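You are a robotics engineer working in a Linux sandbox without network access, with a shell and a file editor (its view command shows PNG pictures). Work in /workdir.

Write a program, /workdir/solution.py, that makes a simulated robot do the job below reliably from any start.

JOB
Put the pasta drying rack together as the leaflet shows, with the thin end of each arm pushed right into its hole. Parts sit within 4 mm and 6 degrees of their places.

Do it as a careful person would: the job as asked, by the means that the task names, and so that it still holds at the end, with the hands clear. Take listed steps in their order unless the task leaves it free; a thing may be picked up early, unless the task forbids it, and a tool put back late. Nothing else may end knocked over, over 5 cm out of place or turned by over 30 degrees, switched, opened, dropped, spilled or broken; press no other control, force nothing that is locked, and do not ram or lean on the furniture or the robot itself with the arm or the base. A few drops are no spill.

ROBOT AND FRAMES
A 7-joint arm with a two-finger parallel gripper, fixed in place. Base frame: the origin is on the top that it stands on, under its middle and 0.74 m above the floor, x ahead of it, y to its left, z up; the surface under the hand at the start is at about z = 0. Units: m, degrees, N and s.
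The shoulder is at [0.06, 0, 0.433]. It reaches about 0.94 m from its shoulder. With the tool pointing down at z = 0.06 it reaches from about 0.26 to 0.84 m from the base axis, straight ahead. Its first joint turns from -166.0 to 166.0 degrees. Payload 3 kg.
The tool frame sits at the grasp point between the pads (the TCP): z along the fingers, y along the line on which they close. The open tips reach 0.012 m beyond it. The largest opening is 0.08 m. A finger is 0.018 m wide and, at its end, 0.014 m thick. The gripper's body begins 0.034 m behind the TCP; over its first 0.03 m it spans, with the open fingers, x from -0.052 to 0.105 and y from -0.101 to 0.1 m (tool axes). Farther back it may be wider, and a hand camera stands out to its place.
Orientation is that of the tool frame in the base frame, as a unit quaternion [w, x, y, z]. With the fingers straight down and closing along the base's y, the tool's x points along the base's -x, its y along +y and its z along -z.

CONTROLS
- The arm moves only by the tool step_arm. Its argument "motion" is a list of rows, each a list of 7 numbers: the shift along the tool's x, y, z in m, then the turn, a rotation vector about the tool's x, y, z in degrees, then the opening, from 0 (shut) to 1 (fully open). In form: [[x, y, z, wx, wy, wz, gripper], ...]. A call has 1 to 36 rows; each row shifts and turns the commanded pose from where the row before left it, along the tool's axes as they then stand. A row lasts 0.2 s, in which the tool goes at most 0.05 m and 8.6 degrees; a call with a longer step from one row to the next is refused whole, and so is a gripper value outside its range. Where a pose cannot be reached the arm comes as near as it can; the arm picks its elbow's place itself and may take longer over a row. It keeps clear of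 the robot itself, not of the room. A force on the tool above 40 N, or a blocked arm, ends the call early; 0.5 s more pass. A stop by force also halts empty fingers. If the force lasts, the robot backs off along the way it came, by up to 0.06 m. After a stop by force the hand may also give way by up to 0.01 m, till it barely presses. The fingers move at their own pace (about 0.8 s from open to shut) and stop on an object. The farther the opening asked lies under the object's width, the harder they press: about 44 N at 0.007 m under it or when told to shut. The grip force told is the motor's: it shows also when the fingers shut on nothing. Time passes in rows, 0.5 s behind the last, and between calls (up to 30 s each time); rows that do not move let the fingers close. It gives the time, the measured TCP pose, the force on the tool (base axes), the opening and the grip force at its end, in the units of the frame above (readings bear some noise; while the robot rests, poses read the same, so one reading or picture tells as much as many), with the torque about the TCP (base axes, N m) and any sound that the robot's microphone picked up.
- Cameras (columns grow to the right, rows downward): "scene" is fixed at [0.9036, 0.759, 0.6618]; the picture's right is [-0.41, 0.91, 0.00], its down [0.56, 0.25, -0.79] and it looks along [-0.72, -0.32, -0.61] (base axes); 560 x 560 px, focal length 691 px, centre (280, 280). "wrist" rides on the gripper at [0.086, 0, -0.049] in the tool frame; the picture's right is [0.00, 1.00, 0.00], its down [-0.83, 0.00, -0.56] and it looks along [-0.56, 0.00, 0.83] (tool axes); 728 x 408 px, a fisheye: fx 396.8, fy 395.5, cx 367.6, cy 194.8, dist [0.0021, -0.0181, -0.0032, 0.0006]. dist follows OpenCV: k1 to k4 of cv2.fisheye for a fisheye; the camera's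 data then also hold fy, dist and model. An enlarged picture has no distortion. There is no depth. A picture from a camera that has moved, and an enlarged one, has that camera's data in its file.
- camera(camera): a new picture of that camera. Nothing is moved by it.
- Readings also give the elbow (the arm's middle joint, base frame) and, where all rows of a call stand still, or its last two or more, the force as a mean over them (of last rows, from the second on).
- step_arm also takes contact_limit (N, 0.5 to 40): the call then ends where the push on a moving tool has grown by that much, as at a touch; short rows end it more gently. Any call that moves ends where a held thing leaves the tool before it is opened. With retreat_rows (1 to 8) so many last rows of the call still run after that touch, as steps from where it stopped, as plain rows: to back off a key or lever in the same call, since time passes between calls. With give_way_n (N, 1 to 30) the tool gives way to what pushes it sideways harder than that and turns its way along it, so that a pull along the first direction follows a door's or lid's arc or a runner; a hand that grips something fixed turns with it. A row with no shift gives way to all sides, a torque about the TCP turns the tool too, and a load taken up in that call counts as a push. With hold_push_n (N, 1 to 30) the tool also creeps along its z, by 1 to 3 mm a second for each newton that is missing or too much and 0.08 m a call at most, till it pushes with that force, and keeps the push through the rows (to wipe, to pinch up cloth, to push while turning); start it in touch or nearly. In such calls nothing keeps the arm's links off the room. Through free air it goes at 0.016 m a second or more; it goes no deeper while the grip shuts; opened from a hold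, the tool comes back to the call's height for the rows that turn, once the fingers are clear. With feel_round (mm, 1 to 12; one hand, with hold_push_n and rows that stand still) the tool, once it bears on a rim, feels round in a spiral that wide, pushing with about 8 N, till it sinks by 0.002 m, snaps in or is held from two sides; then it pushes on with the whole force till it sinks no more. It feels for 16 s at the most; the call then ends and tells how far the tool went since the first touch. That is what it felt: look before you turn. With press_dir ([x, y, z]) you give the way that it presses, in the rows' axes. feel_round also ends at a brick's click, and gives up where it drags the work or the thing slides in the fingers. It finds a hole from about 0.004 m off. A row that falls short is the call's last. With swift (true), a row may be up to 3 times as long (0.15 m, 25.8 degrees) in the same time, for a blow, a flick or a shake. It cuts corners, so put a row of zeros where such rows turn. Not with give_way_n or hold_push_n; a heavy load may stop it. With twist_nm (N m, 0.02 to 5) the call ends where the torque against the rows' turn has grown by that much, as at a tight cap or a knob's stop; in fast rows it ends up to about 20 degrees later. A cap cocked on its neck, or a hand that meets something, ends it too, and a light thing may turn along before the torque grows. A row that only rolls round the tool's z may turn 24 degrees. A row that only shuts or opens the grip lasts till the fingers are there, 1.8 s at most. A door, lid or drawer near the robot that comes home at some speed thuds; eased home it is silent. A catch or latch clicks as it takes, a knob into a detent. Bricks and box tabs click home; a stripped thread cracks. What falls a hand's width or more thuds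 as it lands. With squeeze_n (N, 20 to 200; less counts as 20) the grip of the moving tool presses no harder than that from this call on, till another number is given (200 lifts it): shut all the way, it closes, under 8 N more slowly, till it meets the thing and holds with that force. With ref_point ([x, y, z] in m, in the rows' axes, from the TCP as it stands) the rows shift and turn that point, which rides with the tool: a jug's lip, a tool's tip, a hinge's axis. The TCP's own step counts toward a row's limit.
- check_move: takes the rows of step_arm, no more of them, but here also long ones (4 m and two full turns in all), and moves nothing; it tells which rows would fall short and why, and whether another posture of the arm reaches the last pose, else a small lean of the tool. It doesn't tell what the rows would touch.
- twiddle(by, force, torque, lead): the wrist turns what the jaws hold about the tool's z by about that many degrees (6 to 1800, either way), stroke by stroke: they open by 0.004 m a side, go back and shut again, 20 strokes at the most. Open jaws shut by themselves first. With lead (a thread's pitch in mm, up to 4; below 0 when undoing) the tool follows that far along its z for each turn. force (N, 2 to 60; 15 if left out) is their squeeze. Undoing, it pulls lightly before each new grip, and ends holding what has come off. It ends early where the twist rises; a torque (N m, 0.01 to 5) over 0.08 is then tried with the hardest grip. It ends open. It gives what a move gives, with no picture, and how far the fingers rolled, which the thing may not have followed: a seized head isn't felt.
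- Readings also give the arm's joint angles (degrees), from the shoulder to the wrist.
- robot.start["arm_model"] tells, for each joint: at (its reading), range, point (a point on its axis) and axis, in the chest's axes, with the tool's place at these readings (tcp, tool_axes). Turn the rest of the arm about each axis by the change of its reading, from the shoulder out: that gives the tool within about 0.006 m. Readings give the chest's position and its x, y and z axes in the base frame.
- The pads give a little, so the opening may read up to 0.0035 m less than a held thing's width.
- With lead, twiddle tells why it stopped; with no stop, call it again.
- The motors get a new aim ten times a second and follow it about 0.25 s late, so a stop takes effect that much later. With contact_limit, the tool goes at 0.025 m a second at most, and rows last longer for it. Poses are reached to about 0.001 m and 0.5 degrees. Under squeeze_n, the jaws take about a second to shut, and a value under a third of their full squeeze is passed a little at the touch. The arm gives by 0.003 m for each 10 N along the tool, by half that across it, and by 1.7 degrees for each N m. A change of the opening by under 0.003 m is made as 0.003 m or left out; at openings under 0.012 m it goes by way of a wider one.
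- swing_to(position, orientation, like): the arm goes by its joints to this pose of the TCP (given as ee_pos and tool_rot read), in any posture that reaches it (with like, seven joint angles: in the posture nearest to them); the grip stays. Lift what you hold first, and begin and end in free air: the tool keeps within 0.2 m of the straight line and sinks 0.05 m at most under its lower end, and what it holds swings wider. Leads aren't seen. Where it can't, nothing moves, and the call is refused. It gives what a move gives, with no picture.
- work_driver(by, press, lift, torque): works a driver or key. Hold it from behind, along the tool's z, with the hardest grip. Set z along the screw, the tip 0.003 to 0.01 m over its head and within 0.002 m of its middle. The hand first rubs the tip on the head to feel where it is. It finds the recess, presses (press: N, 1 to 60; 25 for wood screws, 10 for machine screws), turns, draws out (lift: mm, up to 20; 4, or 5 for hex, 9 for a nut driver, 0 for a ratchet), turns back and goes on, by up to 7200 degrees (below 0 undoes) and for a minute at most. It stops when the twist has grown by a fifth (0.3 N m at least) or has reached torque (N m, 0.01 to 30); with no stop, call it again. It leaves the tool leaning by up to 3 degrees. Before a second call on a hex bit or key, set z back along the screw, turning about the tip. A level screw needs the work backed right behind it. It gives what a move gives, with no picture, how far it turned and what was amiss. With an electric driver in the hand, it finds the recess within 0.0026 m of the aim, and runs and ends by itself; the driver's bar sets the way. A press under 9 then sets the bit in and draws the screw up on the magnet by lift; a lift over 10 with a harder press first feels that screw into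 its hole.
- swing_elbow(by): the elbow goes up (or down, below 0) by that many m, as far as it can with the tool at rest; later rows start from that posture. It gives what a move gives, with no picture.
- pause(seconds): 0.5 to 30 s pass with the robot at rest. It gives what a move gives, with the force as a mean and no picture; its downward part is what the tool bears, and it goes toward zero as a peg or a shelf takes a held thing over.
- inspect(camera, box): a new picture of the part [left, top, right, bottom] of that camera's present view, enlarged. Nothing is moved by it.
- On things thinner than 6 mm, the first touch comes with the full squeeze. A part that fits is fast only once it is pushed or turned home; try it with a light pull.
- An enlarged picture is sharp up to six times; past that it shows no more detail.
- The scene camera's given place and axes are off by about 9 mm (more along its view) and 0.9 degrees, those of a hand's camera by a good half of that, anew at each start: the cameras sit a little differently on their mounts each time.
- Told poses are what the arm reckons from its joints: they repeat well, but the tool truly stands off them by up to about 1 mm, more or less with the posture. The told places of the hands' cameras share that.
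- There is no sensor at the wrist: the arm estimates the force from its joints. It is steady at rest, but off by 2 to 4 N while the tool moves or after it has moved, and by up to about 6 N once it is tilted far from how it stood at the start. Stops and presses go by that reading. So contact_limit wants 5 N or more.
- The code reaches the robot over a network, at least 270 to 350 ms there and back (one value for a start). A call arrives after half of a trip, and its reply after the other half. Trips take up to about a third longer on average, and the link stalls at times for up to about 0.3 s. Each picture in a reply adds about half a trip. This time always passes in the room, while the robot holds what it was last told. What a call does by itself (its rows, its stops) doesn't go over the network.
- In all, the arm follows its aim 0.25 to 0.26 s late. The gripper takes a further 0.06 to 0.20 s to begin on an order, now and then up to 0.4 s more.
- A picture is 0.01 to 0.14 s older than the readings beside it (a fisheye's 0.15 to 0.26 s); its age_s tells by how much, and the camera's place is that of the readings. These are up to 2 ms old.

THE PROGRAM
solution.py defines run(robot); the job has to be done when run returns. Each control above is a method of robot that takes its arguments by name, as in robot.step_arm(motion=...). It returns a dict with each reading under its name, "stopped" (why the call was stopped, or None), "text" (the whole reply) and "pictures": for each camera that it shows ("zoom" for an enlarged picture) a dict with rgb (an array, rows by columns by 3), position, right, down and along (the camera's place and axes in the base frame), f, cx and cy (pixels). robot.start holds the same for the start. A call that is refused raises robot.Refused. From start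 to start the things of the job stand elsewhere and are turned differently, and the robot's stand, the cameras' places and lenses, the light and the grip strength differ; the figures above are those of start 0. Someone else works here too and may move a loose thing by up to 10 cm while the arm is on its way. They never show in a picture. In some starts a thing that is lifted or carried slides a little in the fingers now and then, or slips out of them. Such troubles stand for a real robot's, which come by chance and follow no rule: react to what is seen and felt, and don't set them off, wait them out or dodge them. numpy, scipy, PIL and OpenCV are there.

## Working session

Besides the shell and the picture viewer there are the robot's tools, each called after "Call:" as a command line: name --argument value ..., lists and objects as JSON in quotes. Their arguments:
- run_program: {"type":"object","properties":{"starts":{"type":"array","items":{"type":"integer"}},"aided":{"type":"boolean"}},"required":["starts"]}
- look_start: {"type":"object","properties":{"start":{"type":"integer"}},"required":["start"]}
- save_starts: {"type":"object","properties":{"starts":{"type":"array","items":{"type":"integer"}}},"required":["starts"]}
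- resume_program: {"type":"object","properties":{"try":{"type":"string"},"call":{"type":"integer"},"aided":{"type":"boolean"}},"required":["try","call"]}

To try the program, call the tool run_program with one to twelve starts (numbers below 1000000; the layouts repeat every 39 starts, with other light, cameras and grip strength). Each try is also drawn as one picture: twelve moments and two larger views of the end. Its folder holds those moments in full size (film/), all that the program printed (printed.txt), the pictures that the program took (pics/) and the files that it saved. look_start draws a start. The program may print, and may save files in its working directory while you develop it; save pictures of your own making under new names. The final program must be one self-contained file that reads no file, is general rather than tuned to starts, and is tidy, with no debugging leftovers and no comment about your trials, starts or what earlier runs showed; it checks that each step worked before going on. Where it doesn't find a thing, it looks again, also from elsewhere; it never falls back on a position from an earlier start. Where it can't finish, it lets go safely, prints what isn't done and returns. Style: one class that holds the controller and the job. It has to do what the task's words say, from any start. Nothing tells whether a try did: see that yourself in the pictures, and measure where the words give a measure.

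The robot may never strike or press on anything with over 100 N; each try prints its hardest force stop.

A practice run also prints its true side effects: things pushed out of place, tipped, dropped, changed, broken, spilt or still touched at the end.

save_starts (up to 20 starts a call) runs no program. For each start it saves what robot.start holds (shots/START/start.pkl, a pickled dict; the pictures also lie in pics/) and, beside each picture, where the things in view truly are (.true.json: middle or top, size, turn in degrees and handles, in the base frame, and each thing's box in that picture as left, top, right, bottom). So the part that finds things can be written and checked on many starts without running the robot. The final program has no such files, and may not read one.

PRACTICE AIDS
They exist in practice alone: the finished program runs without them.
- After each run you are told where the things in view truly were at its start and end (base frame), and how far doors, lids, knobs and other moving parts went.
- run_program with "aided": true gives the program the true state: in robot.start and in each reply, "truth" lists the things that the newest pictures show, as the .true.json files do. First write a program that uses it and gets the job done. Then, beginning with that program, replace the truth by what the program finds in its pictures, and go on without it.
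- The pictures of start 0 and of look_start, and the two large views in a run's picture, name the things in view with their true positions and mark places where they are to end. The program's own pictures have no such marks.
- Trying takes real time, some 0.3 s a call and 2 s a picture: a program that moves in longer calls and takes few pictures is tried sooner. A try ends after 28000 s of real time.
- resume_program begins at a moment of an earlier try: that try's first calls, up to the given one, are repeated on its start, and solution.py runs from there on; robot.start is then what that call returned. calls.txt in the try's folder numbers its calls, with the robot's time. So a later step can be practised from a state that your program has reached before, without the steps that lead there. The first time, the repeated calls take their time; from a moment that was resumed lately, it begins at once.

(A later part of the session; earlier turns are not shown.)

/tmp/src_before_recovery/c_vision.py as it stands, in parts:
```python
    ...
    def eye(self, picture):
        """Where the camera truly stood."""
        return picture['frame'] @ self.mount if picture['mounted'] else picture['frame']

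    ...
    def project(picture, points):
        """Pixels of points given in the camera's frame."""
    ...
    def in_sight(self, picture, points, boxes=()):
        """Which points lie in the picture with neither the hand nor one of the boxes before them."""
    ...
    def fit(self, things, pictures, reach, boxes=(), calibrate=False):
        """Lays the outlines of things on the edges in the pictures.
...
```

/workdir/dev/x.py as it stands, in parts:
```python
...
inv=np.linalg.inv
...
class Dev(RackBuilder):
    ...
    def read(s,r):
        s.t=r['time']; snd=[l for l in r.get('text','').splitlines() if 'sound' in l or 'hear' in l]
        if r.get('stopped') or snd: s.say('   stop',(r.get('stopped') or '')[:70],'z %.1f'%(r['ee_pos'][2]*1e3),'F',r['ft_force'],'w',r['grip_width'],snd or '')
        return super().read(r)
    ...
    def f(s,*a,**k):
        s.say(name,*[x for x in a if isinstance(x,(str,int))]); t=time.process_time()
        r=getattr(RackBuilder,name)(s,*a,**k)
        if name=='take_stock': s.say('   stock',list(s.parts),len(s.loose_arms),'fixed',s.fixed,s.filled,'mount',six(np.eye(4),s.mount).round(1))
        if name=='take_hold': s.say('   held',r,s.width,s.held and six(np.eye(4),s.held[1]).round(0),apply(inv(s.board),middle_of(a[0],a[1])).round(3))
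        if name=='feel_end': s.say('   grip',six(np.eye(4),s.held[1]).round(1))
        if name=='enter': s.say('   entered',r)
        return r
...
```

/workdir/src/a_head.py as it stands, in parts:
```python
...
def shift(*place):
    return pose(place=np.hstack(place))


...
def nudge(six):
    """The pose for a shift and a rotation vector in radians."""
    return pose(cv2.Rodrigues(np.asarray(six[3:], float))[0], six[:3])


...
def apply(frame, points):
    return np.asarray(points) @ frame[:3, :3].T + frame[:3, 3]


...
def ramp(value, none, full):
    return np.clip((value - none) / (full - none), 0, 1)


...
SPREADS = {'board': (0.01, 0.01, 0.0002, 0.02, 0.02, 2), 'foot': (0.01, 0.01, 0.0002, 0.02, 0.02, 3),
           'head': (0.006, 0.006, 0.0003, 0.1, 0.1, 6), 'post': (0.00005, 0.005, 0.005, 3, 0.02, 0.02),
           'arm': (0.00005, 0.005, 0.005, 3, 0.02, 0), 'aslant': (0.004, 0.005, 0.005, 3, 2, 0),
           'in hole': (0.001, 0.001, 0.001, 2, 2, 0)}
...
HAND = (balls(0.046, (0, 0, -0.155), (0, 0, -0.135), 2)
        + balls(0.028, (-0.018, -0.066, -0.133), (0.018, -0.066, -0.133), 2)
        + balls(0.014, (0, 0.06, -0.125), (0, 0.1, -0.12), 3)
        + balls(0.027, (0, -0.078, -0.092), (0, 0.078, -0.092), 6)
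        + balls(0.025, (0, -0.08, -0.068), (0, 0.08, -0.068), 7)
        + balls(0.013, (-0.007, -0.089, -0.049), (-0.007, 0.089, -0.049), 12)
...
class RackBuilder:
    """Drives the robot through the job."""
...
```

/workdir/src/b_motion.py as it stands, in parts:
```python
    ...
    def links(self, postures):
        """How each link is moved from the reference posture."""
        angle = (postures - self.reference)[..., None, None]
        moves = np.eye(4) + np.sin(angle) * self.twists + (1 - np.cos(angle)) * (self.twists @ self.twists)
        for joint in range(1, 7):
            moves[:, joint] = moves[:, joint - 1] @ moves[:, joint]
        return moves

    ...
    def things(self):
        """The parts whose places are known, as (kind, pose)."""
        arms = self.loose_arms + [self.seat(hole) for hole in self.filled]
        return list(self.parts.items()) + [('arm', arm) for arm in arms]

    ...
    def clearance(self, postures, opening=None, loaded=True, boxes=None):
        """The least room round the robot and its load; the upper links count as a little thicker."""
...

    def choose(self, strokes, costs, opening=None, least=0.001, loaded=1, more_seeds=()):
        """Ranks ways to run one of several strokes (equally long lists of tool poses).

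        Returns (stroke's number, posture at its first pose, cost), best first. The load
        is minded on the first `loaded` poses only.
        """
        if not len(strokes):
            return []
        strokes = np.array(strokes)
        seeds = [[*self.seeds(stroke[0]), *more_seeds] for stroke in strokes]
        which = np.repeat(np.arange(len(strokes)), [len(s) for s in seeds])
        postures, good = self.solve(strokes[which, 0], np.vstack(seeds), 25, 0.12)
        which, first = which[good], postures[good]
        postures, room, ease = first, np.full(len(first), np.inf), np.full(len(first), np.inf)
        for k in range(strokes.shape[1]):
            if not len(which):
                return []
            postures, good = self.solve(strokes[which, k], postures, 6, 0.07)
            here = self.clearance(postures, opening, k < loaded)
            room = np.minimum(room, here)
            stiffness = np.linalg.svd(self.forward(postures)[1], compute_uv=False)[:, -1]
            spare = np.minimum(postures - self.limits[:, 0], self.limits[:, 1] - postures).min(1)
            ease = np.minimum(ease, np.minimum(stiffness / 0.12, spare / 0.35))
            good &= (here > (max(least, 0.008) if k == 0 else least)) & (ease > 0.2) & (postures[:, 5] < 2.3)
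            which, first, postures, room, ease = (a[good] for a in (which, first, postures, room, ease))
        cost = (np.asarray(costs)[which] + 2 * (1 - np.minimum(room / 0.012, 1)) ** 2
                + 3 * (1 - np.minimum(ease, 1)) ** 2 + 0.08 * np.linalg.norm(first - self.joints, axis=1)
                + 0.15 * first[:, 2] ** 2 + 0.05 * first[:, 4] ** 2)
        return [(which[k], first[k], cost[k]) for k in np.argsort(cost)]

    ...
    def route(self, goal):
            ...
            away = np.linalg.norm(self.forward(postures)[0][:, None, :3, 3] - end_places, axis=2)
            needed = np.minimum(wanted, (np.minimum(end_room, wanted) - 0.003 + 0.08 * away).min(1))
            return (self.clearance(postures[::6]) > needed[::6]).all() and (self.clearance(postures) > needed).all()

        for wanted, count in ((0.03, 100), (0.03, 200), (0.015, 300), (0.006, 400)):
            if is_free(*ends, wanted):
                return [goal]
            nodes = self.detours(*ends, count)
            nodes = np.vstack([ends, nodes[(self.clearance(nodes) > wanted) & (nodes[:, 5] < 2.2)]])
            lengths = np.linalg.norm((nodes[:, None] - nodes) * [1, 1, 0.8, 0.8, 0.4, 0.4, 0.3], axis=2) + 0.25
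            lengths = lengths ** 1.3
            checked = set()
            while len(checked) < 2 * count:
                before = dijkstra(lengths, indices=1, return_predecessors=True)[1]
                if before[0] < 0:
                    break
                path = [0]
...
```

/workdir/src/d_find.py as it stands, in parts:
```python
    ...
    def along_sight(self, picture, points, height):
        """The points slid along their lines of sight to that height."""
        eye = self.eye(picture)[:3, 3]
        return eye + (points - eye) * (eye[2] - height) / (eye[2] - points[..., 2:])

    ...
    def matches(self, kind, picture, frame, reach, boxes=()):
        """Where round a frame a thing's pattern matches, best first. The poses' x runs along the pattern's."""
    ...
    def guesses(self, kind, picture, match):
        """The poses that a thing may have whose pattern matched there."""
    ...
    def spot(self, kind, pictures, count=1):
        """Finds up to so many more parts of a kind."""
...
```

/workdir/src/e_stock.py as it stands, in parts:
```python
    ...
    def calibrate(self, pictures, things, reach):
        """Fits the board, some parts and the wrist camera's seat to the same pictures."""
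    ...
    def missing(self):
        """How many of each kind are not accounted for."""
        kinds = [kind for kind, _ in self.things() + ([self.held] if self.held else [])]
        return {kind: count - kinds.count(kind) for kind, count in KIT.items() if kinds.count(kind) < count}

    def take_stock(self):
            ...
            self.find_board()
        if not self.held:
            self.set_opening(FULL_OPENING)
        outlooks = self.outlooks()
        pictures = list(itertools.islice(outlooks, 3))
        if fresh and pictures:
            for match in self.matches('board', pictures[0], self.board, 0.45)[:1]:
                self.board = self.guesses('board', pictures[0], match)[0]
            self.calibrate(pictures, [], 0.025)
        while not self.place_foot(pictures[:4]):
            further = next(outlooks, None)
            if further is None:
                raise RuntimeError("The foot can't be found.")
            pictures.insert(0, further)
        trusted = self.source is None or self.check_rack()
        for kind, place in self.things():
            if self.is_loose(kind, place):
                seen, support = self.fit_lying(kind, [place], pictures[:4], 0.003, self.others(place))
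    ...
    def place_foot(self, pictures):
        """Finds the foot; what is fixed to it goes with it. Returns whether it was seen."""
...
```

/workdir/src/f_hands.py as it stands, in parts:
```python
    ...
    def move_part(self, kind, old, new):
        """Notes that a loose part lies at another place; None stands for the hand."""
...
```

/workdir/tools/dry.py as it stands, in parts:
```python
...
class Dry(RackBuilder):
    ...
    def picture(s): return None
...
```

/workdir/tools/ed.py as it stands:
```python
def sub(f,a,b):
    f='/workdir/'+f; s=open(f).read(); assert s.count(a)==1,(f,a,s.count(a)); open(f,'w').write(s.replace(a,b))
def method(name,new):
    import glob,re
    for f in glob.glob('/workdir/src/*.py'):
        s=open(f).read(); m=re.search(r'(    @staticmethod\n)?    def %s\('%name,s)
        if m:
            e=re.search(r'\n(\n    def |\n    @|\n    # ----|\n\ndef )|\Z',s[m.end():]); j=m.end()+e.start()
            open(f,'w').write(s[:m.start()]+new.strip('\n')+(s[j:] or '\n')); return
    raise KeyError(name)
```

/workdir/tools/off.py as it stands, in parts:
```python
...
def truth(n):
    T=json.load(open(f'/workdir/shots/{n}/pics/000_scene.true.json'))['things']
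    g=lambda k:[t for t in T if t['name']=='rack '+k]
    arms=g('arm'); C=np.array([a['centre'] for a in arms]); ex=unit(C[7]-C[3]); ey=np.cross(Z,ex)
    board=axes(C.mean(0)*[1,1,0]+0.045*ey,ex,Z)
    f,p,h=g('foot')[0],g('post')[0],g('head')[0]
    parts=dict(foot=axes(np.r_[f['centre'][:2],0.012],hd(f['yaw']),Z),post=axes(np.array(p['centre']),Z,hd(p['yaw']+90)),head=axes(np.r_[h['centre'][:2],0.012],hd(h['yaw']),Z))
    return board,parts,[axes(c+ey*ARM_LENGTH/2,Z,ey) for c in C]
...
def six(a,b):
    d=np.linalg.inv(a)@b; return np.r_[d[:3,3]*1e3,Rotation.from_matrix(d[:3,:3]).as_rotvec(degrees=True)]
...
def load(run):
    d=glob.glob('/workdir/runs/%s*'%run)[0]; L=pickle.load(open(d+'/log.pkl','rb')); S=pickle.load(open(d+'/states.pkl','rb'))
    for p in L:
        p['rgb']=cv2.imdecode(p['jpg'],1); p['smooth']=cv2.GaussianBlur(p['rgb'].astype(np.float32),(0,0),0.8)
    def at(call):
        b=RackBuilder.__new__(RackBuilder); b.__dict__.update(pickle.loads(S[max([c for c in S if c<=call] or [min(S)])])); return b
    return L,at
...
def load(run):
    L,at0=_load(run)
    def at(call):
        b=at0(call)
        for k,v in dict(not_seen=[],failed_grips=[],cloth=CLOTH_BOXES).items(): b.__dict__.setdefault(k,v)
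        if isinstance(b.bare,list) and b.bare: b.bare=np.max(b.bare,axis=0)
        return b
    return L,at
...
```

View /workdir/out/a.png

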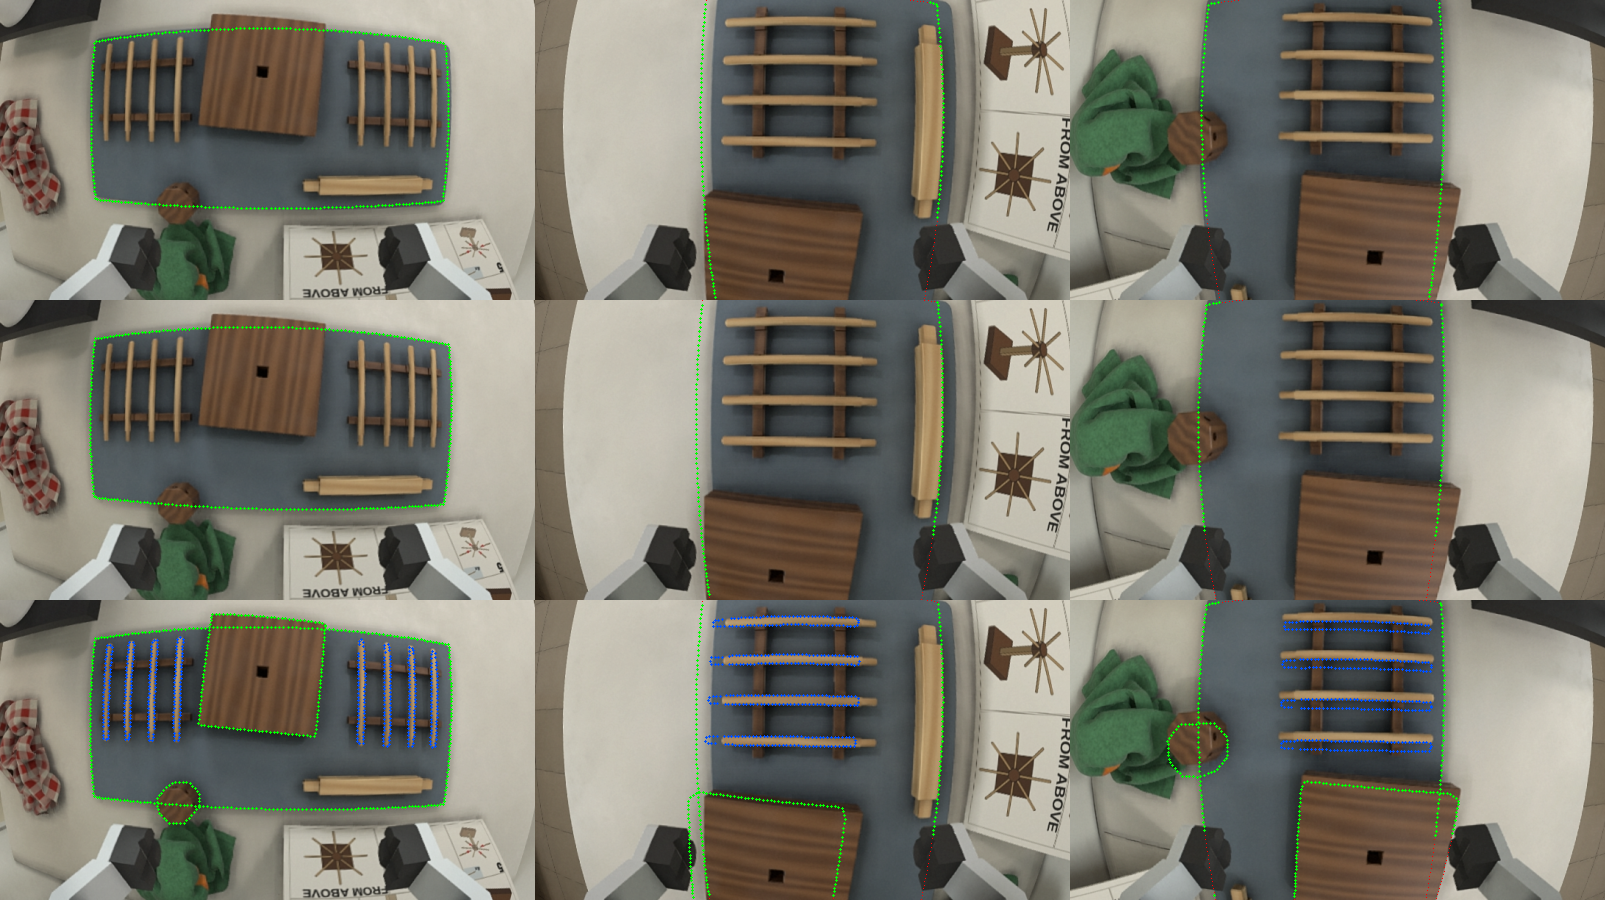

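```bash
cd /workdir && cat > tools/cal3.py <<'E'
exec(open('tools/off.py').read())
import os
cache='/workdir/out/calset.pkl'
S=pickle.load(open(cache,'rb')) if os.path.exists(cache) else {}
for run in sorted(glob.glob('runs/029*')+glob.glob('runs/03[148]*')+sum([glob.glob('runs/%s*'%a) for a in sys.argv[1:]],[])):
    if run in S: continue
    L,at=load(run[5:]); b=at(0); S[run]=(b.__dict__,[{k:v for k,v in p.items() if k not in('rgb','smooth')} for p in L[:4]],at(20).mount)
pickle.dump(S,open(cache,'wb'))
def each():
    for run,(d,P,m) in S.items():
        b=RackBuilder.__new__(RackBuilder); b.__dict__.update(d); P=[dict(p) for p in P]
        for p in P: p['rgb']=cv2.imdecode(p['jpg'],1); p['smooth']=cv2.GaussianBlur(p['rgb'].astype(np.float32),(0,0),0.8)
        b.board=b.guesses('board',P[0],b.matches('board',P[0],np.eye(4),1.0)[0])[0]; pics=P[1:4]
        for mt in b.matches('board',pics[0],b.board,0.45)[:1]: b.board=b.guesses('board',pics[0],mt)[0]
        yield run[5:],b,pics,m
E
cat > /tmp/c.py <<'E'
exec(open('tools/cal3.py').read())
for run,b,pics,m in each():
    g=b.board; out=[]
    t=time.time()
    for w in [0*X]+[0.008*s*a for a in (X,Y,Z) for s in (1,-1)]:
        b.mount=shift(w); f=b.fit([('board',g,SPREADS['board'])],pics,0.025,calibrate=True)[0]; out.append((f[1],np.linalg.norm(six(m,b.mount)[:3]),b.mount,f[0]))
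    b.mount=out[0][2]; f=b.fit([('board',out[0][3],SPREADS['board'])],pics,0.025,calibrate=True)[0]; d2=np.linalg.norm(six(m,b.mount)[:3])
    best=max(out,key=lambda o:o[0])
    if min(o[0] for o in out)<best[0]-0.04 or best[1]>2.5: print(run,' '.join('%.2f/%.0f'%o[:2] for o in out),'| twice %.2f/%.0f'%(f[1],d2),six(np.eye(4),best[2]).round(1),'%.1fs'%(time.time()-t))
    else: print('ok %.2f'%best[0],end=' ')
E
python /tmp/c.py
```

```text
ok 0.85 029_start46 0.76/0 0.76/0 0.68/15 0.76/1 0.76/0 0.76/0 0.76/0 | twice 0.76/0 [ 5.3 -2.8  3.8 -0.1  0.2  0.6] 0.6s
029_start47 0.87/3 0.87/3 0.87/3 0.87/3 0.87/3 0.87/3 0.87/3 | twice 0.87/3 [-4.  -1.3  3.4  0.  -0.  -0. ] 0.9s
ok 0.93 029_start54 0.87/1 0.87/1 0.87/1 0.80/25 0.87/0 0.87/1 0.87/1 | twice 0.87/1 [-0.9 -4.1  0.6  0.2 -0.1 -0.2] 0.9s
ok 0.90 ok 0.93 031_start57 0.73/4 0.61/0 0.73/4 0.73/4 0.57/15 0.73/3 0.57/15 | twice 0.73/4 [-2.3  3.7 -7.2 -0.  -0.4  0.3] 0.9s
ok 0.86 ok 0.92 031_start60 0.90/1 0.90/1 0.89/1 0.90/1 0.75/4 0.90/1 0.90/1 | twice 0.90/2 [8.4 2.7 3.6 0.4 0.3 0.2] 0.6s
ok 0.92 ok 0.91 ok 0.89 ok 0.90 ok 0.93 ok 0.90 ok 0.90 ok 0.83 ok 0.91 034_start76 0.90/3 0.90/3 0.90/3 0.90/3 0.90/2 0.90/3 0.90/3 | twice 0.90/3 [ 2.   0.8 10.5  0.3 -0.4 -0.2] 1.0s
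ok 0.89 ok 0.84 ok 0.89 ok 0.88 ok 0.93 034_start82 0.79/0 0.79/1 0.79/1 0.79/1 0.57/18 0.79/0 0.57/17 | twice 0.79/1 [-5.8  0.6 -0.1 -0.4 -0.3 -0.4] 1.0s
ok 0.83 034_start84 0.90/3 0.90/3 0.90/3 0.90/3 0.90/2 0.90/3 0.90/3 | twice 0.91/3 [ 4.2 -0.7 -0.2  0.4  0.1  0.7] 0.9s
ok 0.77 ok 0.89 ok 0.93 ok 0.85 ok 0.87 ok 0.89 ok 0.92 ok 0.93 ok 0.89 ok 0.84 ok 0.94 038_start96 0.66/1 0.66/1 0.74/13 0.66/1 0.66/1 0.66/1 0.66/1 | twice 0.66/1 [-0.4  3.8  6.  -0.5 -0.6 -0.1] 0.6s
ok 0.87 
```

```bash
cd /workdir && cat > /tmp/c.py <<'E'
exec(open('tools/cal3.py').read())
def classes(p):
    sample = np.log(p['smooth'][::4, ::4].reshape(-1, 3) + 2)
    low, high = np.percentile(sample[:, 1], [55, 85])
    white = np.median(sample[(sample[:, 1] >= low) & (sample[:, 1] <= high)], axis=0)
    red, green, blue = (np.log(p['smooth']+2)-white).transpose(2, 0, 1); warmth=red-blue
    return ramp(np.abs(warmth), 0.2, 0.1) * ramp(green, -0.6, -0.35), ramp(warmth, -0.06, -0.14) * ramp(green, -1.5, -1.1) * ramp(green - blue, 0.1, 0)
def v0(b,g,pics): return b.fit([('board',g,SPREADS['board'])],pics,0.025,calibrate=True)[0]
def only(p,blur):
    t,bo=classes(p); t=cv2.GaussianBlur(np.float32(t),(0,0),blur); bo=cv2.GaussianBlur(np.float32(bo),(0,0),blur)
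    return t,bo
def v1(b,g,pics):
    Q=[]
    for p in pics:
        t,bo=only(p,1.5); Q.append(dict(p,smooth=np.dstack([100*(t-bo)]*3).astype(np.float32)))
    f=b.fit([('board',g,SPREADS['board'])],Q,0.025,calibrate=True)[0]
    return b.fit([('board',f[0],SPREADS['board'])],pics,0.004,calibrate=True)[0]
def v2(b,g,pics):
    Q=[]
    for p in pics:
        t,bo=only(p,3); Q.append(dict(p,smooth=np.dstack([100*(t-bo)*np.minimum(1,4*cv2.dilate(t,np.ones((9,9)))*cv2.dilate(bo,np.ones((9,9))))]*3).astype(np.float32)))
    f=b.fit([('board',g,SPREADS['board'])],Q,0.025,calibrate=True)[0]
    return b.fit([('board',f[0],SPREADS['board'])],pics,0.004,calibrate=True)[0]
def v3(b,g,pics):
    Q=[dict(p,smooth=np.dstack([100*only(p,1.5)[0]]*3).astype(np.float32)) for p in pics]
    f=b.fit([('board',g,SPREADS['board'])],Q,0.025,calibrate=True)[0]
    return b.fit([('board',f[0],SPREADS['board'])],pics,0.004,calibrate=True)[0]
V=[v0,v1,v3]; bad=np.zeros((len(V),2),int); rng=np.random.default_rng(1)
for run,b,pics,m in each():
    g=b.board; R=[]; W=[np.eye(4)]+[nudge(rng.normal(0,1,6)*[.005,.005,.006,.008,.008,.008]) for _ in range(5)]
    for v in V:
        r=[]
        for w in W: b.mount=w; f=v(b,g,pics); r.append(f[1])
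        R.append(r)
    R=np.array(R); B=R<R.max()-0.04; bad+=np.c_[B[:,0],B[:,1:].sum(1)]
    if B.any(): print(run,B.sum(1),R[:,0].round(2),R.max().round(2))
print(bad)
E
python /tmp/c.py
```

```text
029_start41 [1 0 0] [0.85 0.85 0.84] 0.85
029_start46 [2 0 0] [0.76 0.76 0.76] 0.76
029_start54 [2 0 0] [0.87 0.87 0.87] 0.87
031_start57 [4 0 0] [0.73 0.73 0.73] 0.73
031_start60 [2 0 0] [0.9 0.9 0.9] 0.9
034_start85 [1 0 0] [0.77 0.77 0.77] 0.77
038_start89 [1 0 0] [0.87 0.87 0.87] 0.87
038_start96 [6 0 0] [0.66 0.74 0.74] 0.74
[[ 1 18]
 [ 0  0]
 [ 0  0]]
```

```bash
cd /workdir && cat > /tmp/e5.py <<'E'
exec(open('/workdir/tools/ed.py').read())
method('chart','''
    @staticmethod
    def materials(picture, colours):
        """How much each of some colours from a picture looks like table, board, pale and dark wood and cloth."""
        sample = np.log(picture['smooth'][::4, ::4].reshape(-1, 3) + 2)
        low, high = np.percentile(sample[:, 1], [55, 85])
        white = np.median(sample[(sample[:, 1] >= low) & (sample[:, 1] <= high)], axis=0)
        red, green, blue = (np.log(colours + 2) - white).transpose(2, 0, 1)
        warmth = red - blue
        wood = ramp(warmth, 0.15, 0.3) * ramp(green - blue, 0.08, 0.16) * ramp(red - green, -0.1, 0)
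        pale = ramp(green + 4 * (2 * green - red - blue), -0.6, -0.2)
        table = ramp(np.abs(warmth), 0.2, 0.1) * ramp(green, -0.6, -0.35)
        board = ramp(warmth, -0.06, -0.14) * ramp(green, -1.5, -1.1) * ramp(green - blue, 0.1, 0)
        cloth = ramp(green - red, 0.1, 0.2) * ramp(green - blue, 0.05, 0.15)
        return np.float32(np.dstack([table, board, wood * pale, wood * (1 - pale), cloth]))

    def board_on_table(self, picture):
        """The picture in greys, with the table light, the board dark and all else halfway."""
        greys = cv2.GaussianBlur(self.materials(picture, picture['smooth']) @ np.float32([100, -100, 0, 0, 0]),
                                 (0, 0), 1.5)
        return dict(picture, smooth=np.dstack([greys] * 3))

    def chart(self, picture, frame, reach, cell, boxes=()):
        """Maps of the materials that show on a square of a level plane."""
        side = np.arange(-round(reach / cell), round(reach / cell) + 1) * cell
        points = apply(frame, np.dstack([*np.meshgrid(side, side), np.zeros((len(side),) * 2)]))
        pixels = np.float32(self.project(picture, apply(np.linalg.inv(self.eye(picture)), points)))
        shown = self.in_sight(picture, self.along_sight(picture, points.reshape(-1, 3), 0), boxes)
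        colours = cv2.remap(picture['smooth'], pixels[..., 0], pixels[..., 1], cv2.INTER_LINEAR)
        return self.materials(picture, colours) * shown.reshape(len(side), -1, 1)
''')
sub('src/e_stock.py',"""            self.calibrate(pictures, [], 0.025)
""","""            self.calibrate([self.board_on_table(picture) for picture in pictures], [], 0.025)
            self.calibrate(pictures, [], 0.004)
""")
E
python /tmp/e5.py; cat > /tmp/c.py <<'E'
exec(open('tools/cal3.py').read())
for run,b,pics,m in each():
    r=[]; fit=b.fit
    def spy(things,*a,**k):
        f=fit(things,*a,**k)
        if k.get('calibrate'): r.append([x[1] for x in f])
        return f
    b.fit=spy
    b.calibrate([b.board_on_table(p) for p in pics],[],0.025); b.calibrate(pics,[],0.004)
    b.place_foot(pics)
    for kind,count in b.missing().items():
        for place in b.spot(kind,pics,count): b.move_part(kind,None,place)
    b.calibrate(pics,b.things(),0.003)
    print(run[-2:],'%.2f %.2f | b%.2f f%.2f med %.2f min %.2f'%(r[0][0],r[1][0],r[2][0],r[2][1],np.median(r[2]),min(r[2])),b.missing() or '',six(m,b.mount).round(1) if np.abs(six(m,b.mount)).max()>1.5 else '',flush=True)
E
python /tmp/c.py | sort -k9 | cut -c1-110 | awk 'NR<=12 || /\[|{/'; grep -h "refusedswing" runs/038_start97/trace.txt runs/038_start92/trace.txt runs/034_start83/trace.txt| cut -c1-200 | head -14
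```

```text
88 0.79 0.85 | b0.84 f0.72 med 0.77 min 0.53  
48 0.86 0.91 | b0.89 f0.84 med 0.85 min 0.59  
89 0.81 0.87 | b0.86 f0.77 med 0.81 min 0.62  
82 0.75 0.79 | b0.77 f0.67 med 0.78 min 0.62 {'arm': 1} 
57 0.70 0.73 | b0.71 f0.86 med 0.86 min 0.65  
96 0.71 0.74 | b0.74 f0.74 med 0.76 min 0.65  [-7.4  8.1  0.6 -0.1 -0.2  0.7]
63 0.82 0.89 | b0.88 f0.66 med 0.87 min 0.66  
92 0.85 0.93 | b0.92 f0.84 med 0.80 min 0.69  
58 0.77 0.86 | b0.86 f0.80 med 0.82 min 0.70  
76 0.87 0.90 | b0.89 f0.80 med 0.83 min 0.70  
80 0.75 0.88 | b0.88 f0.76 med 0.87 min 0.70  [ 1.4 -1.6  0.  -0.2 -0.1  0.3]
87 0.84 0.93 | b0.91 f0.71 med 0.91 min 0.71  
[185 489s p41]    refusedswing [ -18.    0.    3.  136. -157.  -28.  -99.] [  9.   3.  -2. 136. -90.   6. -92.] [ 0.46 -0.04  0.31] [0.6  0.14 0.35]
[185 489s p41]    refusedswing [ -18.    0.    3.  136. -157.  -28.  -99.] [ 36.   5.  -6. 135. -22.  39. -86.] [ 0.46 -0.04  0.31] [0.52 0.24 0.3 ]
[185 489s p41]    refusedswing [ -18.    0.    3.  136. -157.  -28.  -99.] [ -7.   3.  15. 136. -92.   6. -91.] [ 0.46 -0.04  0.31] [0.6  0.14 0.35]
[185 489s p41]    refusedswing [ -18.    0.    3.  136. -157.  -28.  -99.] [  3.   5.  27. 135. -26.  40. -83.] [ 0.46 -0.04  0.31] [0.52 0.24 0.3 ]
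[185 489s p41]    refusedswing [ -18.    0.    3.  136. -157.  -28.  -99.] [ 31.   4. -23. 136. -86.   5. -95.] [ 0.46 -0.04  0.31] [0.6  0.14 0.34]
[185 489s p41]    refusedswing [ -18.    0.    3.  136. -157.  -28.  -99.] [ 79.   7. -49. 136. -14.  37. -92.] [ 0.46 -0.04  0.31] [0.52 0.24 0.3 ]
[185 489s p41]    refusedswing [ -18.    0.    3.  136. -157.  -28.  -99.] [  31.   12.  -30.  126.  -85.   11. -110.] [ 0.46 -0.04  0.31] [0.67 0.05 0.34]
[185 489s p41]    refusedswing [ -18.    0.    3.  136. -157.  -28.  -99.] [  79.   24.  -62.  116.  -12.   49. -122.] [ 0.46 -0.04  0.31] [0.64 0.15 0.37]
[185 489s p41]    refusedswing [ -18.    0.    3.  136. -157.  -28.  -99.] [-21.   4.  18. 128. -99.   3. -51.] [ 0.46 -0.04  0.31] [0.66 0.04 0.4 ]
[185 489s p41]    refusedswing [ -18.    0.    3.  136. -157.  -28.  -99.] [-25.   8.  32. 121. -40.  33.  -3.] [ 0.46 -0.04  0.31] [0.69 0.06 0.41]
[185 489s p41]    refusedswing [ -18.    0.    3.  136. -157.  -28.  -99.] [ 39.  -5. -20. 120. -49.  16. -40.] [ 0.46 -0.04  0.31] [0.67 0.23 0.58]
[185 489s p41]    refusedswing [ -18.    0.    3.  136. -157.  -28.  -99.] [ -15.   23.    1.  104.  -66.    1. -159.] [ 0.46 -0.04  0.31] [ 0.8  -0.1   0.42]
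[185 489s p41]    refusedswing [ -18.    0.    3.  136. -157.  -28.  -99.] [ -32.   35.   15.  101.  -62.    6. -160.] [ 0.46 -0.04  0.31] [ 0.79 -0.17  0.31]
[185 489s p41]    refusedswing [ -18.    0.    3.  136. -157.  -28.  -99.] [ -18.   22.    7.  113.  -93.   -5. -138.] [ 0.46 -0.04  0.31] [ 0.73 -0.02  0.34]
```

```bash
cd /workdir && cat > tools/fin.py <<'E'
# last check_rack yaws, and true offsets at the end
exec(open('/workdir/tools/off.py').read())
import re
for run in sorted(sum([glob.glob('runs/%s*'%a) for a in sys.argv[1:]],[])):
    T=open(run+'/trace.txt').read(); checks=[c for c in T.split('check_rack')[1:]]
    Y=[[float(y) for y in re.findall(r'yaw (-?[\d.]+)',c.split('push_again')[0].split('take_hold')[0])] for c in checks]; Y=[y for y in Y if len(y)==8]
    tr=[t for t in pickle.load(open(run+'/truth.pkl','rb')) if sum(x[0]=='rack arm' for x in t[2])==8][-1][2]
    hc=np.array([t[1] for t in tr if t[0]=='rack head'][0]); f=[t for t in tr if t[0]=='rack foot'][0]; fc=np.array(f[1])
    A=np.array([t[1] for t in tr if t[0]=='rack arm'])-fc; a=(np.degrees(np.arctan2(A[:,1],A[:,0]))-f[2]+22.5)%45-22.5; r=np.hypot(A[:,0],A[:,1])
    print(run[5:],'first',Y and Y[0],'n',len(Y),'| true side max %.1f r %.1f..%.1f'%(np.abs(np.radians(a)*97).max(),r.min()*1e3,r.max()*1e3))
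E
python tools/fin.py 038
```

```text
038_start86 first [0.4, -0.9, -0.2, -1.1, 0.3, -0.1, 0.2, 1.7] n 2 | true side max 0.9 r 97.2..98.4
038_start87 first [-0.8, -0.1, -0.0, -0.3, 0.0, 1.5, 0.3, -0.2] n 1 | true side max 2.0 r 97.0..98.3
038_start88 first [0.6, -1.0, -0.9, 0.4, -0.2, 0.8, 1.1, 0.8] n 1 | true side max 2.7 r 97.5..98.4
038_start89 first [1.8, 0.2, -0.4, 0.5, 0.2, 0.7, 0.2, 0.1] n 2 | true side max 1.1 r 97.2..98.6
038_start90 first [0.0, -0.4, -0.3, 0.5, 0.8, -1.9, 0.9, -0.5] n 2 | true side max 1.6 r 97.2..98.5
038_start91 first [0.3, -1.4, -0.6, -0.4, -0.2, -0.1, 0.2, 0.7] n 1 | true side max 1.7 r 96.9..98.3
038_start92 first [1.4, -0.2, -0.1, 0.3, -0.5, -0.2, -0.4, -0.0] n 1 | true side max 1.1 r 97.7..99.1
038_start93 first [0.0, 0.5, 0.1, 0.1, 0.4, -0.5, -1.1, 0.4] n 1 | true side max 1.4 r 97.0..98.4
038_start94 first [-0.1, -0.3, 1.2, -0.3, 0.6, -0.0, -1.3, -0.7] n 1 | true side max 1.7 r 97.0..98.3
038_start95 first [-0.4, 0.5, 0.2, -0.1, 0.5, 1.4, 1.0, 0.5] n 1 | true side max 1.3 r 97.0..98.3
038_start96 first [] n 0 | true side max 24.4 r 136.7..291.4
038_start97 first [0.3, -0.5, -0.4, -0.6, -1.3, 0.1, 0.6, 0.2] n 1 | true side max 2.3 r 97.6..98.3
```

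```bash
cd /workdir && grep -h "refusedswing" runs/0[23]*/trace.txt | grep -v "^\[185 489s" | cut -c1-170 | head -12; grep -n -B8 -A3 "refusedswing" runs/038_start97/trace.txt | grep -v refusedswing | cut -c1-150 | head -30; python - <<'E'
exec(open('tools/off.py').read())
L,at=load('038_start97'); b=at(185); print(np.degrees(b.limits).round().tolist())
Q=[]
for r in glob.glob('runs/03[148]*'):
    for c,s in pickle.load(open(r+'/states.pkl','rb')).items(): Q.append(np.degrees(pickle.loads(s)['joints']))
Q=np.array(Q); print(len(Q),np.percentile(Q[:,5],[0,0.5,1,2,5,10,50,99,100]).round()); print(Q[Q[:,5]<-15].round())
E
```

```text
[17 37s p1]    refusedswing [ 12.  17.   2. 128.  23.  59.  29.] [  12.   38.    5.  100.   16.  105. -165.] [0.5  0.17 0.22] [0.46 0.2  0.23]
[17 37s p1]    refusedswing [ 12.  17.   2. 128.  23.  59.  29.] [ -12.   44.   33.  101.    4.  102. -153.] [0.5  0.17 0.22] [0.46 0.2  0.23]
[17 37s p1]    refusedswing [ 12.  17.   2. 128.  23.  59.  29.] [  34.   40.  -19.   99.   25.  109. -174.] [0.5  0.17 0.22] [0.46 0.2  0.23]
[17 37s p1]    refusedswing [ 12.  17.   2. 128.  23.  59.  29.] [  -3.   12.    9.  148.   87.   63. -158.] [0.5  0.17 0.22] [0.45 0.19 0.23]
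[17 37s p1]    refusedswing [ 12.  17.   2. 128.  23.  59.  29.] [ -28.   14.   33.  148.   85.   58. -157.] [0.5  0.17 0.22] [0.45 0.19 0.23]
[275 772s p59]    refusedswing [  -7.   18.  -54.  136. -143.  -21.  -69.] [ -53.   27.   29.  132.  -84.   26. -134.] [ 0.3  -0.33  0.23] [ 0.55 -0.2   0.17]
[275 772s p59]    refusedswing [  -7.   18.  -54.  136. -143.  -21.  -69.] [ -99.   36.  113.  127.  -26.   74. -199.] [ 0.3  -0.33  0.23] [0.52 0.05 0.45]
[275 772s p59]    refusedswing [  -7.   18.  -54.  136. -143.  -21.  -69.] [  38.   -3.  -60.  143.  -80.   12. -133.] [ 0.3  -0.33  0.23] [ 0.56 -0.16  0.33]
[275 772s p59]    refusedswing [  -7.   18.  -54.  136. -143.  -21.  -69.] [  84.  -23.  -67.  150.  -17.   46. -196.] [ 0.3  -0.33  0.23] [0.44 0.15 0.3 ]
[275 772s p59]    refusedswing [  -7.   18.  -54.  136. -143.  -21.  -69.] [  37.   -2.  -59.  143.  -79.   12. -134.] [ 0.3  -0.33  0.23] [ 0.56 -0.16  0.33]
[275 772s p59]    refusedswing [  -7.   18.  -54.  136. -143.  -21.  -69.] [  82.  -21.  -64.  150.  -15.   46. -198.] [ 0.3  -0.33  0.23] [0.44 0.15 0.3 ]
[275 772s p59]    refusedswing [  -7.   18.  -54.  136. -143.  -21.  -69.] [  6.   9. -35. 135. -91.   7. -86.] [ 0.3  -0.33  0.23] [ 0.57 -0.22  0.3 ]
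127-[176 460s p40]    fit look_closely arm 0.87 [-0. -0. -0.  0.  0. -0.]
128-[176 460s p40]    held True 0.0216 None [ 0.14 -0.29  0.01]
129-[176 460s p40]    plan [-0.28 -0.04]>3 [-0.19 -0.04]>5 [ 0.13 -0.29]>7
130-[176 460s p40] take_hold arm
131-[180 473s p41]    fit look_closely arm 0.93 [ 0.  -1.  -1.4  0.3 -0.   0. ]
132-[180 473s p41]    fit look_closely arm 0.93 [ 0. -0. -0.  0. -0.  0.]
133-[183 482s p41]    held True 0.0088 [62.  0. 23.  0. 72.  0.] [-0.28 -0.04  0.03]
134-[184 484s p41] mount_arm
146-[185 489s p41] set_aside
153-[188 500s p42]    fit measure_load arm 0.94 [-0.6  0.3 -0.1 -0.2  0.8 -0. ]
154-[190 504s p42]    stop stopped in row 10: the force on the tool changed by as much as was ask z 13.7 F [1.3, -0.3, 0.0] w 0.0088 
155-[193 509s p42]    plan [-0.19 -0.04]>7 [ 0.13 -0.29]>3 [ 0.04 -0.34]>5
[[-164.0, 164.0], [-99.0, 99.0], [-164.0, 164.0], [6.0, 174.0], [-164.0, 164.0], [-33.0, 179.0], [-209.0, 119.0]]
994 [-28. -21. -18. -11.  -5.   9.  38. 101. 110.]
[[ -22.   48.   43.  154.    2.  -17.   95.]
 [  22.   48.   42.  159.   -2.  -21.   96.]
 [ -38.   46.   43.  162.   -2.  -16.   86.]
 [ -72.   47.   41.  157.   -5.  -17.   97.]
 [ -18.    0.    3.  136. -157.  -28.  -99.]
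 [  -6.   52.  -14.  101. -126.  -18.  -62.]
 [ -26.   47.   41.  159.   -3.  -21.   98.]
 [ -28.   48.   41.  159.   -4.  -20.   97.]
 [ -33.   47.   44.  160.    3.  -16.   85.]
 [ -20.   48.   42.  160.    0.  -24.   98.]
 [ -72.   47.   41.  157.   -4.  -17.   98.]
 [ -25.   47.   40.  162.   -5.  -24.   99.]
 [  26.   48.   41.  156.   -1.  -21.  101.]
 [  17.   35.  -13.  158.   45.  -21.  102.]
 [  -7.   18.  -54.  136. -143.  -21.  -69.]
 [ -25.   47.   41.  157.   -4.  -19.   99.]]
```

```bash
cd /workdir && cat > /tmp/c.py <<'E'
exec(open('tools/off.py').read())
L,at=load('038_start97'); b=at(185)
def selfgap(q):
    m=b.links(np.radians(np.array(q,float))[None])[0]; H=np.array(HAND); h=apply(m[6]@b.flange,H[:,:3]); o=[]
    for j in (3,4):
        r=b.link_balls[j]; d=cdist(h,apply(m[j],r[:,:3]))-H[:,3:]-r[:,3]; o+=[round(d.min()*1e3),np.unravel_index(d.argmin(),d.shape)[0].item(),np.unravel_index(d.argmin(),d.shape)[1].item()]
    return o
print(len(HAND))
for q in ([-18,0,3,136,-157,-28,-99],[-7,18,-54,136,-143,-21,-69]): print('REF',q,selfgap(q))
Q=[]
for r in glob.glob('runs/03[148]*'):
    for c,s in pickle.load(open(r+'/states.pkl','rb')).items(): Q.append(np.degrees(pickle.loads(s)['joints']))
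G=sorted([(selfgap(q)[3],selfgap(q),q.round().tolist()) for q in Q])
for g in G[:14]: print(g[1:])
E
python /tmp/c.py; grep -h "refusedswing" runs/038_start92/trace.txt runs/034_start83/trace.txt| cut -c1-170 | awk '{print $1,$5,$6,$7,$8,$9,$10,$11,$12}' | uniq -c; grep -A4 "^\[275" runs/034_start83/trace.txt | grep -v refusedswing | cut -c1-120 | head -8;  grep -A3 "^\[186" runs/038_start92/trace.txt | cut -c1-190 | head
```

```text
50
REF [-18, 0, 3, 136, -157, -28, -99] [187, 0, 3, 7, 0, 9]
REF [-7, 18, -54, 136, -143, -21, -69] [198, 0, 3, 8, 0, 9]
([193, 0, 3, -3, 3, 9], [-20.0, 48.0, 42.0, 160.0, 0.0, -24.0, 98.0])
([194, 0, 3, -3, 3, 9], [-25.0, 47.0, 40.0, 162.0, -5.0, -24.0, 99.0])
([198, 0, 3, -3, 3, 9], [-26.0, 47.0, 41.0, 159.0, -3.0, -21.0, 98.0])
([199, 0, 3, -3, 3, 9], [-28.0, 48.0, 41.0, 159.0, -4.0, -20.0, 97.0])
([199, 0, 3, -3, 3, 9], [22.0, 48.0, 42.0, 159.0, -2.0, -21.0, 96.0])
([201, 0, 3, -3, 3, 9], [-25.0, 47.0, 41.0, 157.0, -4.0, -19.0, 99.0])
([204, 0, 3, -3, 3, 9], [-72.0, 47.0, 41.0, 157.0, -5.0, -17.0, 97.0])
([204, 0, 3, -3, 3, 9], [-72.0, 47.0, 41.0, 157.0, -4.0, -17.0, 98.0])
([205, 0, 3, -3, 3, 9], [-22.0, 48.0, 43.0, 154.0, 2.0, -17.0, 95.0])
([210, 0, 3, -3, 3, 9], [21.0, 47.0, 42.0, 153.0, -2.0, -13.0, 95.0])
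([213, 0, 3, -3, 3, 9], [19.0, 48.0, 48.0, 157.0, 11.0, -11.0, 95.0])
([214, 0, 3, -3, 3, 9], [76.0, 28.0, 20.0, 159.0, 36.0, -10.0, 98.0])
([218, 0, 3, -3, 3, 9], [23.0, 30.0, -18.0, 160.0, 50.0, -8.0, 97.0])
([220, 0, 3, -3, 3, 9], [-28.0, 34.0, 30.0, 157.0, -15.0, -6.0, 100.0])
      1 [186 [ 30. 44. 41. 147. -137. 25. -77.]
     18 [275 [ -7. 18. -54. 136. -143. -21. -69.]
[275 772s p59] SETBACK The arm can't be brought to a hole.
[275 772s p59] take_stock
[289 804s p63] check_rack
[291 808s p64]    fit measure_head head 1.45 [-0. -0.  0.  0. -0.  0.]
[291 808s p64]    arm 0 out 0.0 sup 0.99
[291 808s p64]    arm 1 out 0.0 sup 0.98
[186 492s p41] mount_arm
[186 492s p41]    refusedswing [  30.   44.   41.  147. -137.   25.  -77.] [   8.   -3.   62.  143. -142.  -17.  -56.] [0.05 0.36 0.07] [0.12 0.4  0.29]
[191 507s p42]    fit measure_load arm 0.99 [ 0.2  0.3 -0.2 -0.2  0.5 -0. ]
[191 507s p42]    fit measure_head head 0.90 [ 0.  0. -0.  0. -0.  0.]
[191 507s p42] enter 1 0 0
```

```bash
cd /workdir && cat tools/dry.py | head -60; cat > /tmp/e6.py <<'E'
exec(open('/workdir/tools/ed.py').read())
sub('src/b_motion.py',"& (ease > 0.2) & (postures[:, 5] < 2.3)","& (ease > 0.2) & self.unfolded(postures)")
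sub('src/b_motion.py',"(self.clearance(nodes) > wanted) & (nodes[:, 5] < 2.2)","(self.clearance(nodes) > wanted) & self.unfolded(nodes)")
sub('src/b_motion.py',"""    def choose(""","""    @staticmethod
    def unfolded(postures):
        \"\"\"Whether the wrist keeps the hand and its camera well off the forearm.\"\"\"
        return (postures[:, 5] < 2.3) & ((postures[:, 5] > -0.15) | (postures[:, 6] > 0.3))

    def choose(""")
E
python /tmp/e6.py
```

```text
# kinematic dry run of the arm stage with ideal seeing
exec(open('tools/off.py').read())
class Dry(RackBuilder):
    def swing(s,p):
        s.joints=p.copy(); s.tool=s.forward(p[None])[0][0]; s.aim=s.tool.copy(); return True
    def run_rows(s,poses,**o):
        for t in poses[1::2]+poses[-1:]:
            q,ok=s.solve(t[None],s.joints[None],4,0.02); s.joints=q[0]
        s.tool=s.forward(s.joints[None])[0][0]; s.aim=poses[-1].copy()
        if gap(s.tool,s.aim)[0]>0.003: s.out+=' SHORT'
        return True
    def set_opening(s,o,**k):
        s.opening=o; s.width=o if o else 0.009
    def picture(s): return None
    def measure_load(s,p): pass
    def look_closely(s,k,p,i): return p
    def take_stock(s): s.stale=False
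    def check_rack(s): pass
    def zoom(s,*a): pass
    def follow_head(s,*a): pass
    def enter(s,hole,roll,rise):
        s.run_rows(sum([between(a,b,0.02,5) for a,b in itertools.pairwise([s.aim]+s.insertion(hole,roll,s.held[1]))],[])); return True
    def push_home(s,hole):
        s.let_go(s.aim@shift(-0.035*Z)); s.filled.add(hole); s.standing_out[hole]=0; s.out+='>%d'%hole
    def take_hold(s,k,p,g,in_hole=False):
        r=super().take_hold(k,p,g)
        if r: s.out+=' (%d,%d)'%tuple(apply(inv(s.board),middle_of(k,p))[:2]*100)
        else: s.out+=' x'
        return r
    def set_aside(s):
        super().set_aside(); a=inv(s.board)@s.loose_arms[-1]; s.out+='~[%d,%d,%d]'%(*(middle_of('arm',a)[:2]*100).round(),round(heading(a[:3,2])))
    def give_up(s): s.out+=' GAVE UP'
    def advance(s):
        try: return super().advance()
        except RuntimeError as e:
            s.out+=' !'+str(e); s.bad+=1
            if s.bad>2: raise KeyError
            raise
def dry(n,jitter=0):
    b=Dry(Fake(n)); b.board,b.parts,b.loose_arms=truth(n); b.out=''; b.bad=0
    if jitter:
        r=np.random.default_rng(n+jitter); c=b.board[:3,3]; M=shift(c+np.r_[r.uniform(-0.03,0.03,2),0])@turn(Z,r.uniform(-4,4))@shift(-c)
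        b.board=M@b.board; b.parts={k:M@v for k,v in b.parts.items()}; b.loose_arms=[M@a for a in b.loose_arms]
        b.parts['foot']=b.parts['foot']@shift(*r.uniform(-0.015,0.015,2),0)@turn(Z,r.uniform(-20,20))
    for kind in('post','head'): b.parts[kind]=b.home(kind); b.fixed.add(kind)
    side=np.arange(-50,51)*0.01; x,y=np.meshgrid(side,side); P=apply(b.board,np.dstack([x,y,0*x]))
    b.bare=np.float32((y>-0.39)&(y<0.15)&((np.abs(x)>0.33)|(y<-0.15))&(np.abs(x)<0.42)&(np.linalg.norm(P,axis=2)>0.16))
    b.view(apply(b.home('head'),Z*HOLE_HEIGHT),0.2,0)
    return b
def play(b):
    import io
    with contextlib.redirect_stdout(io.StringIO()),contextlib.suppress(KeyError): b.build()
if __name__=='__main__' and sys.argv[0].endswith('dry.py'):
    for n in map(int,sys.argv[2:]):
        t=time.time(); b=dry(n,int(sys.argv[1])); play(b); print(n,len(b.filled),b.out,'%.0fs'%(time.time()-t),flush=True)
```

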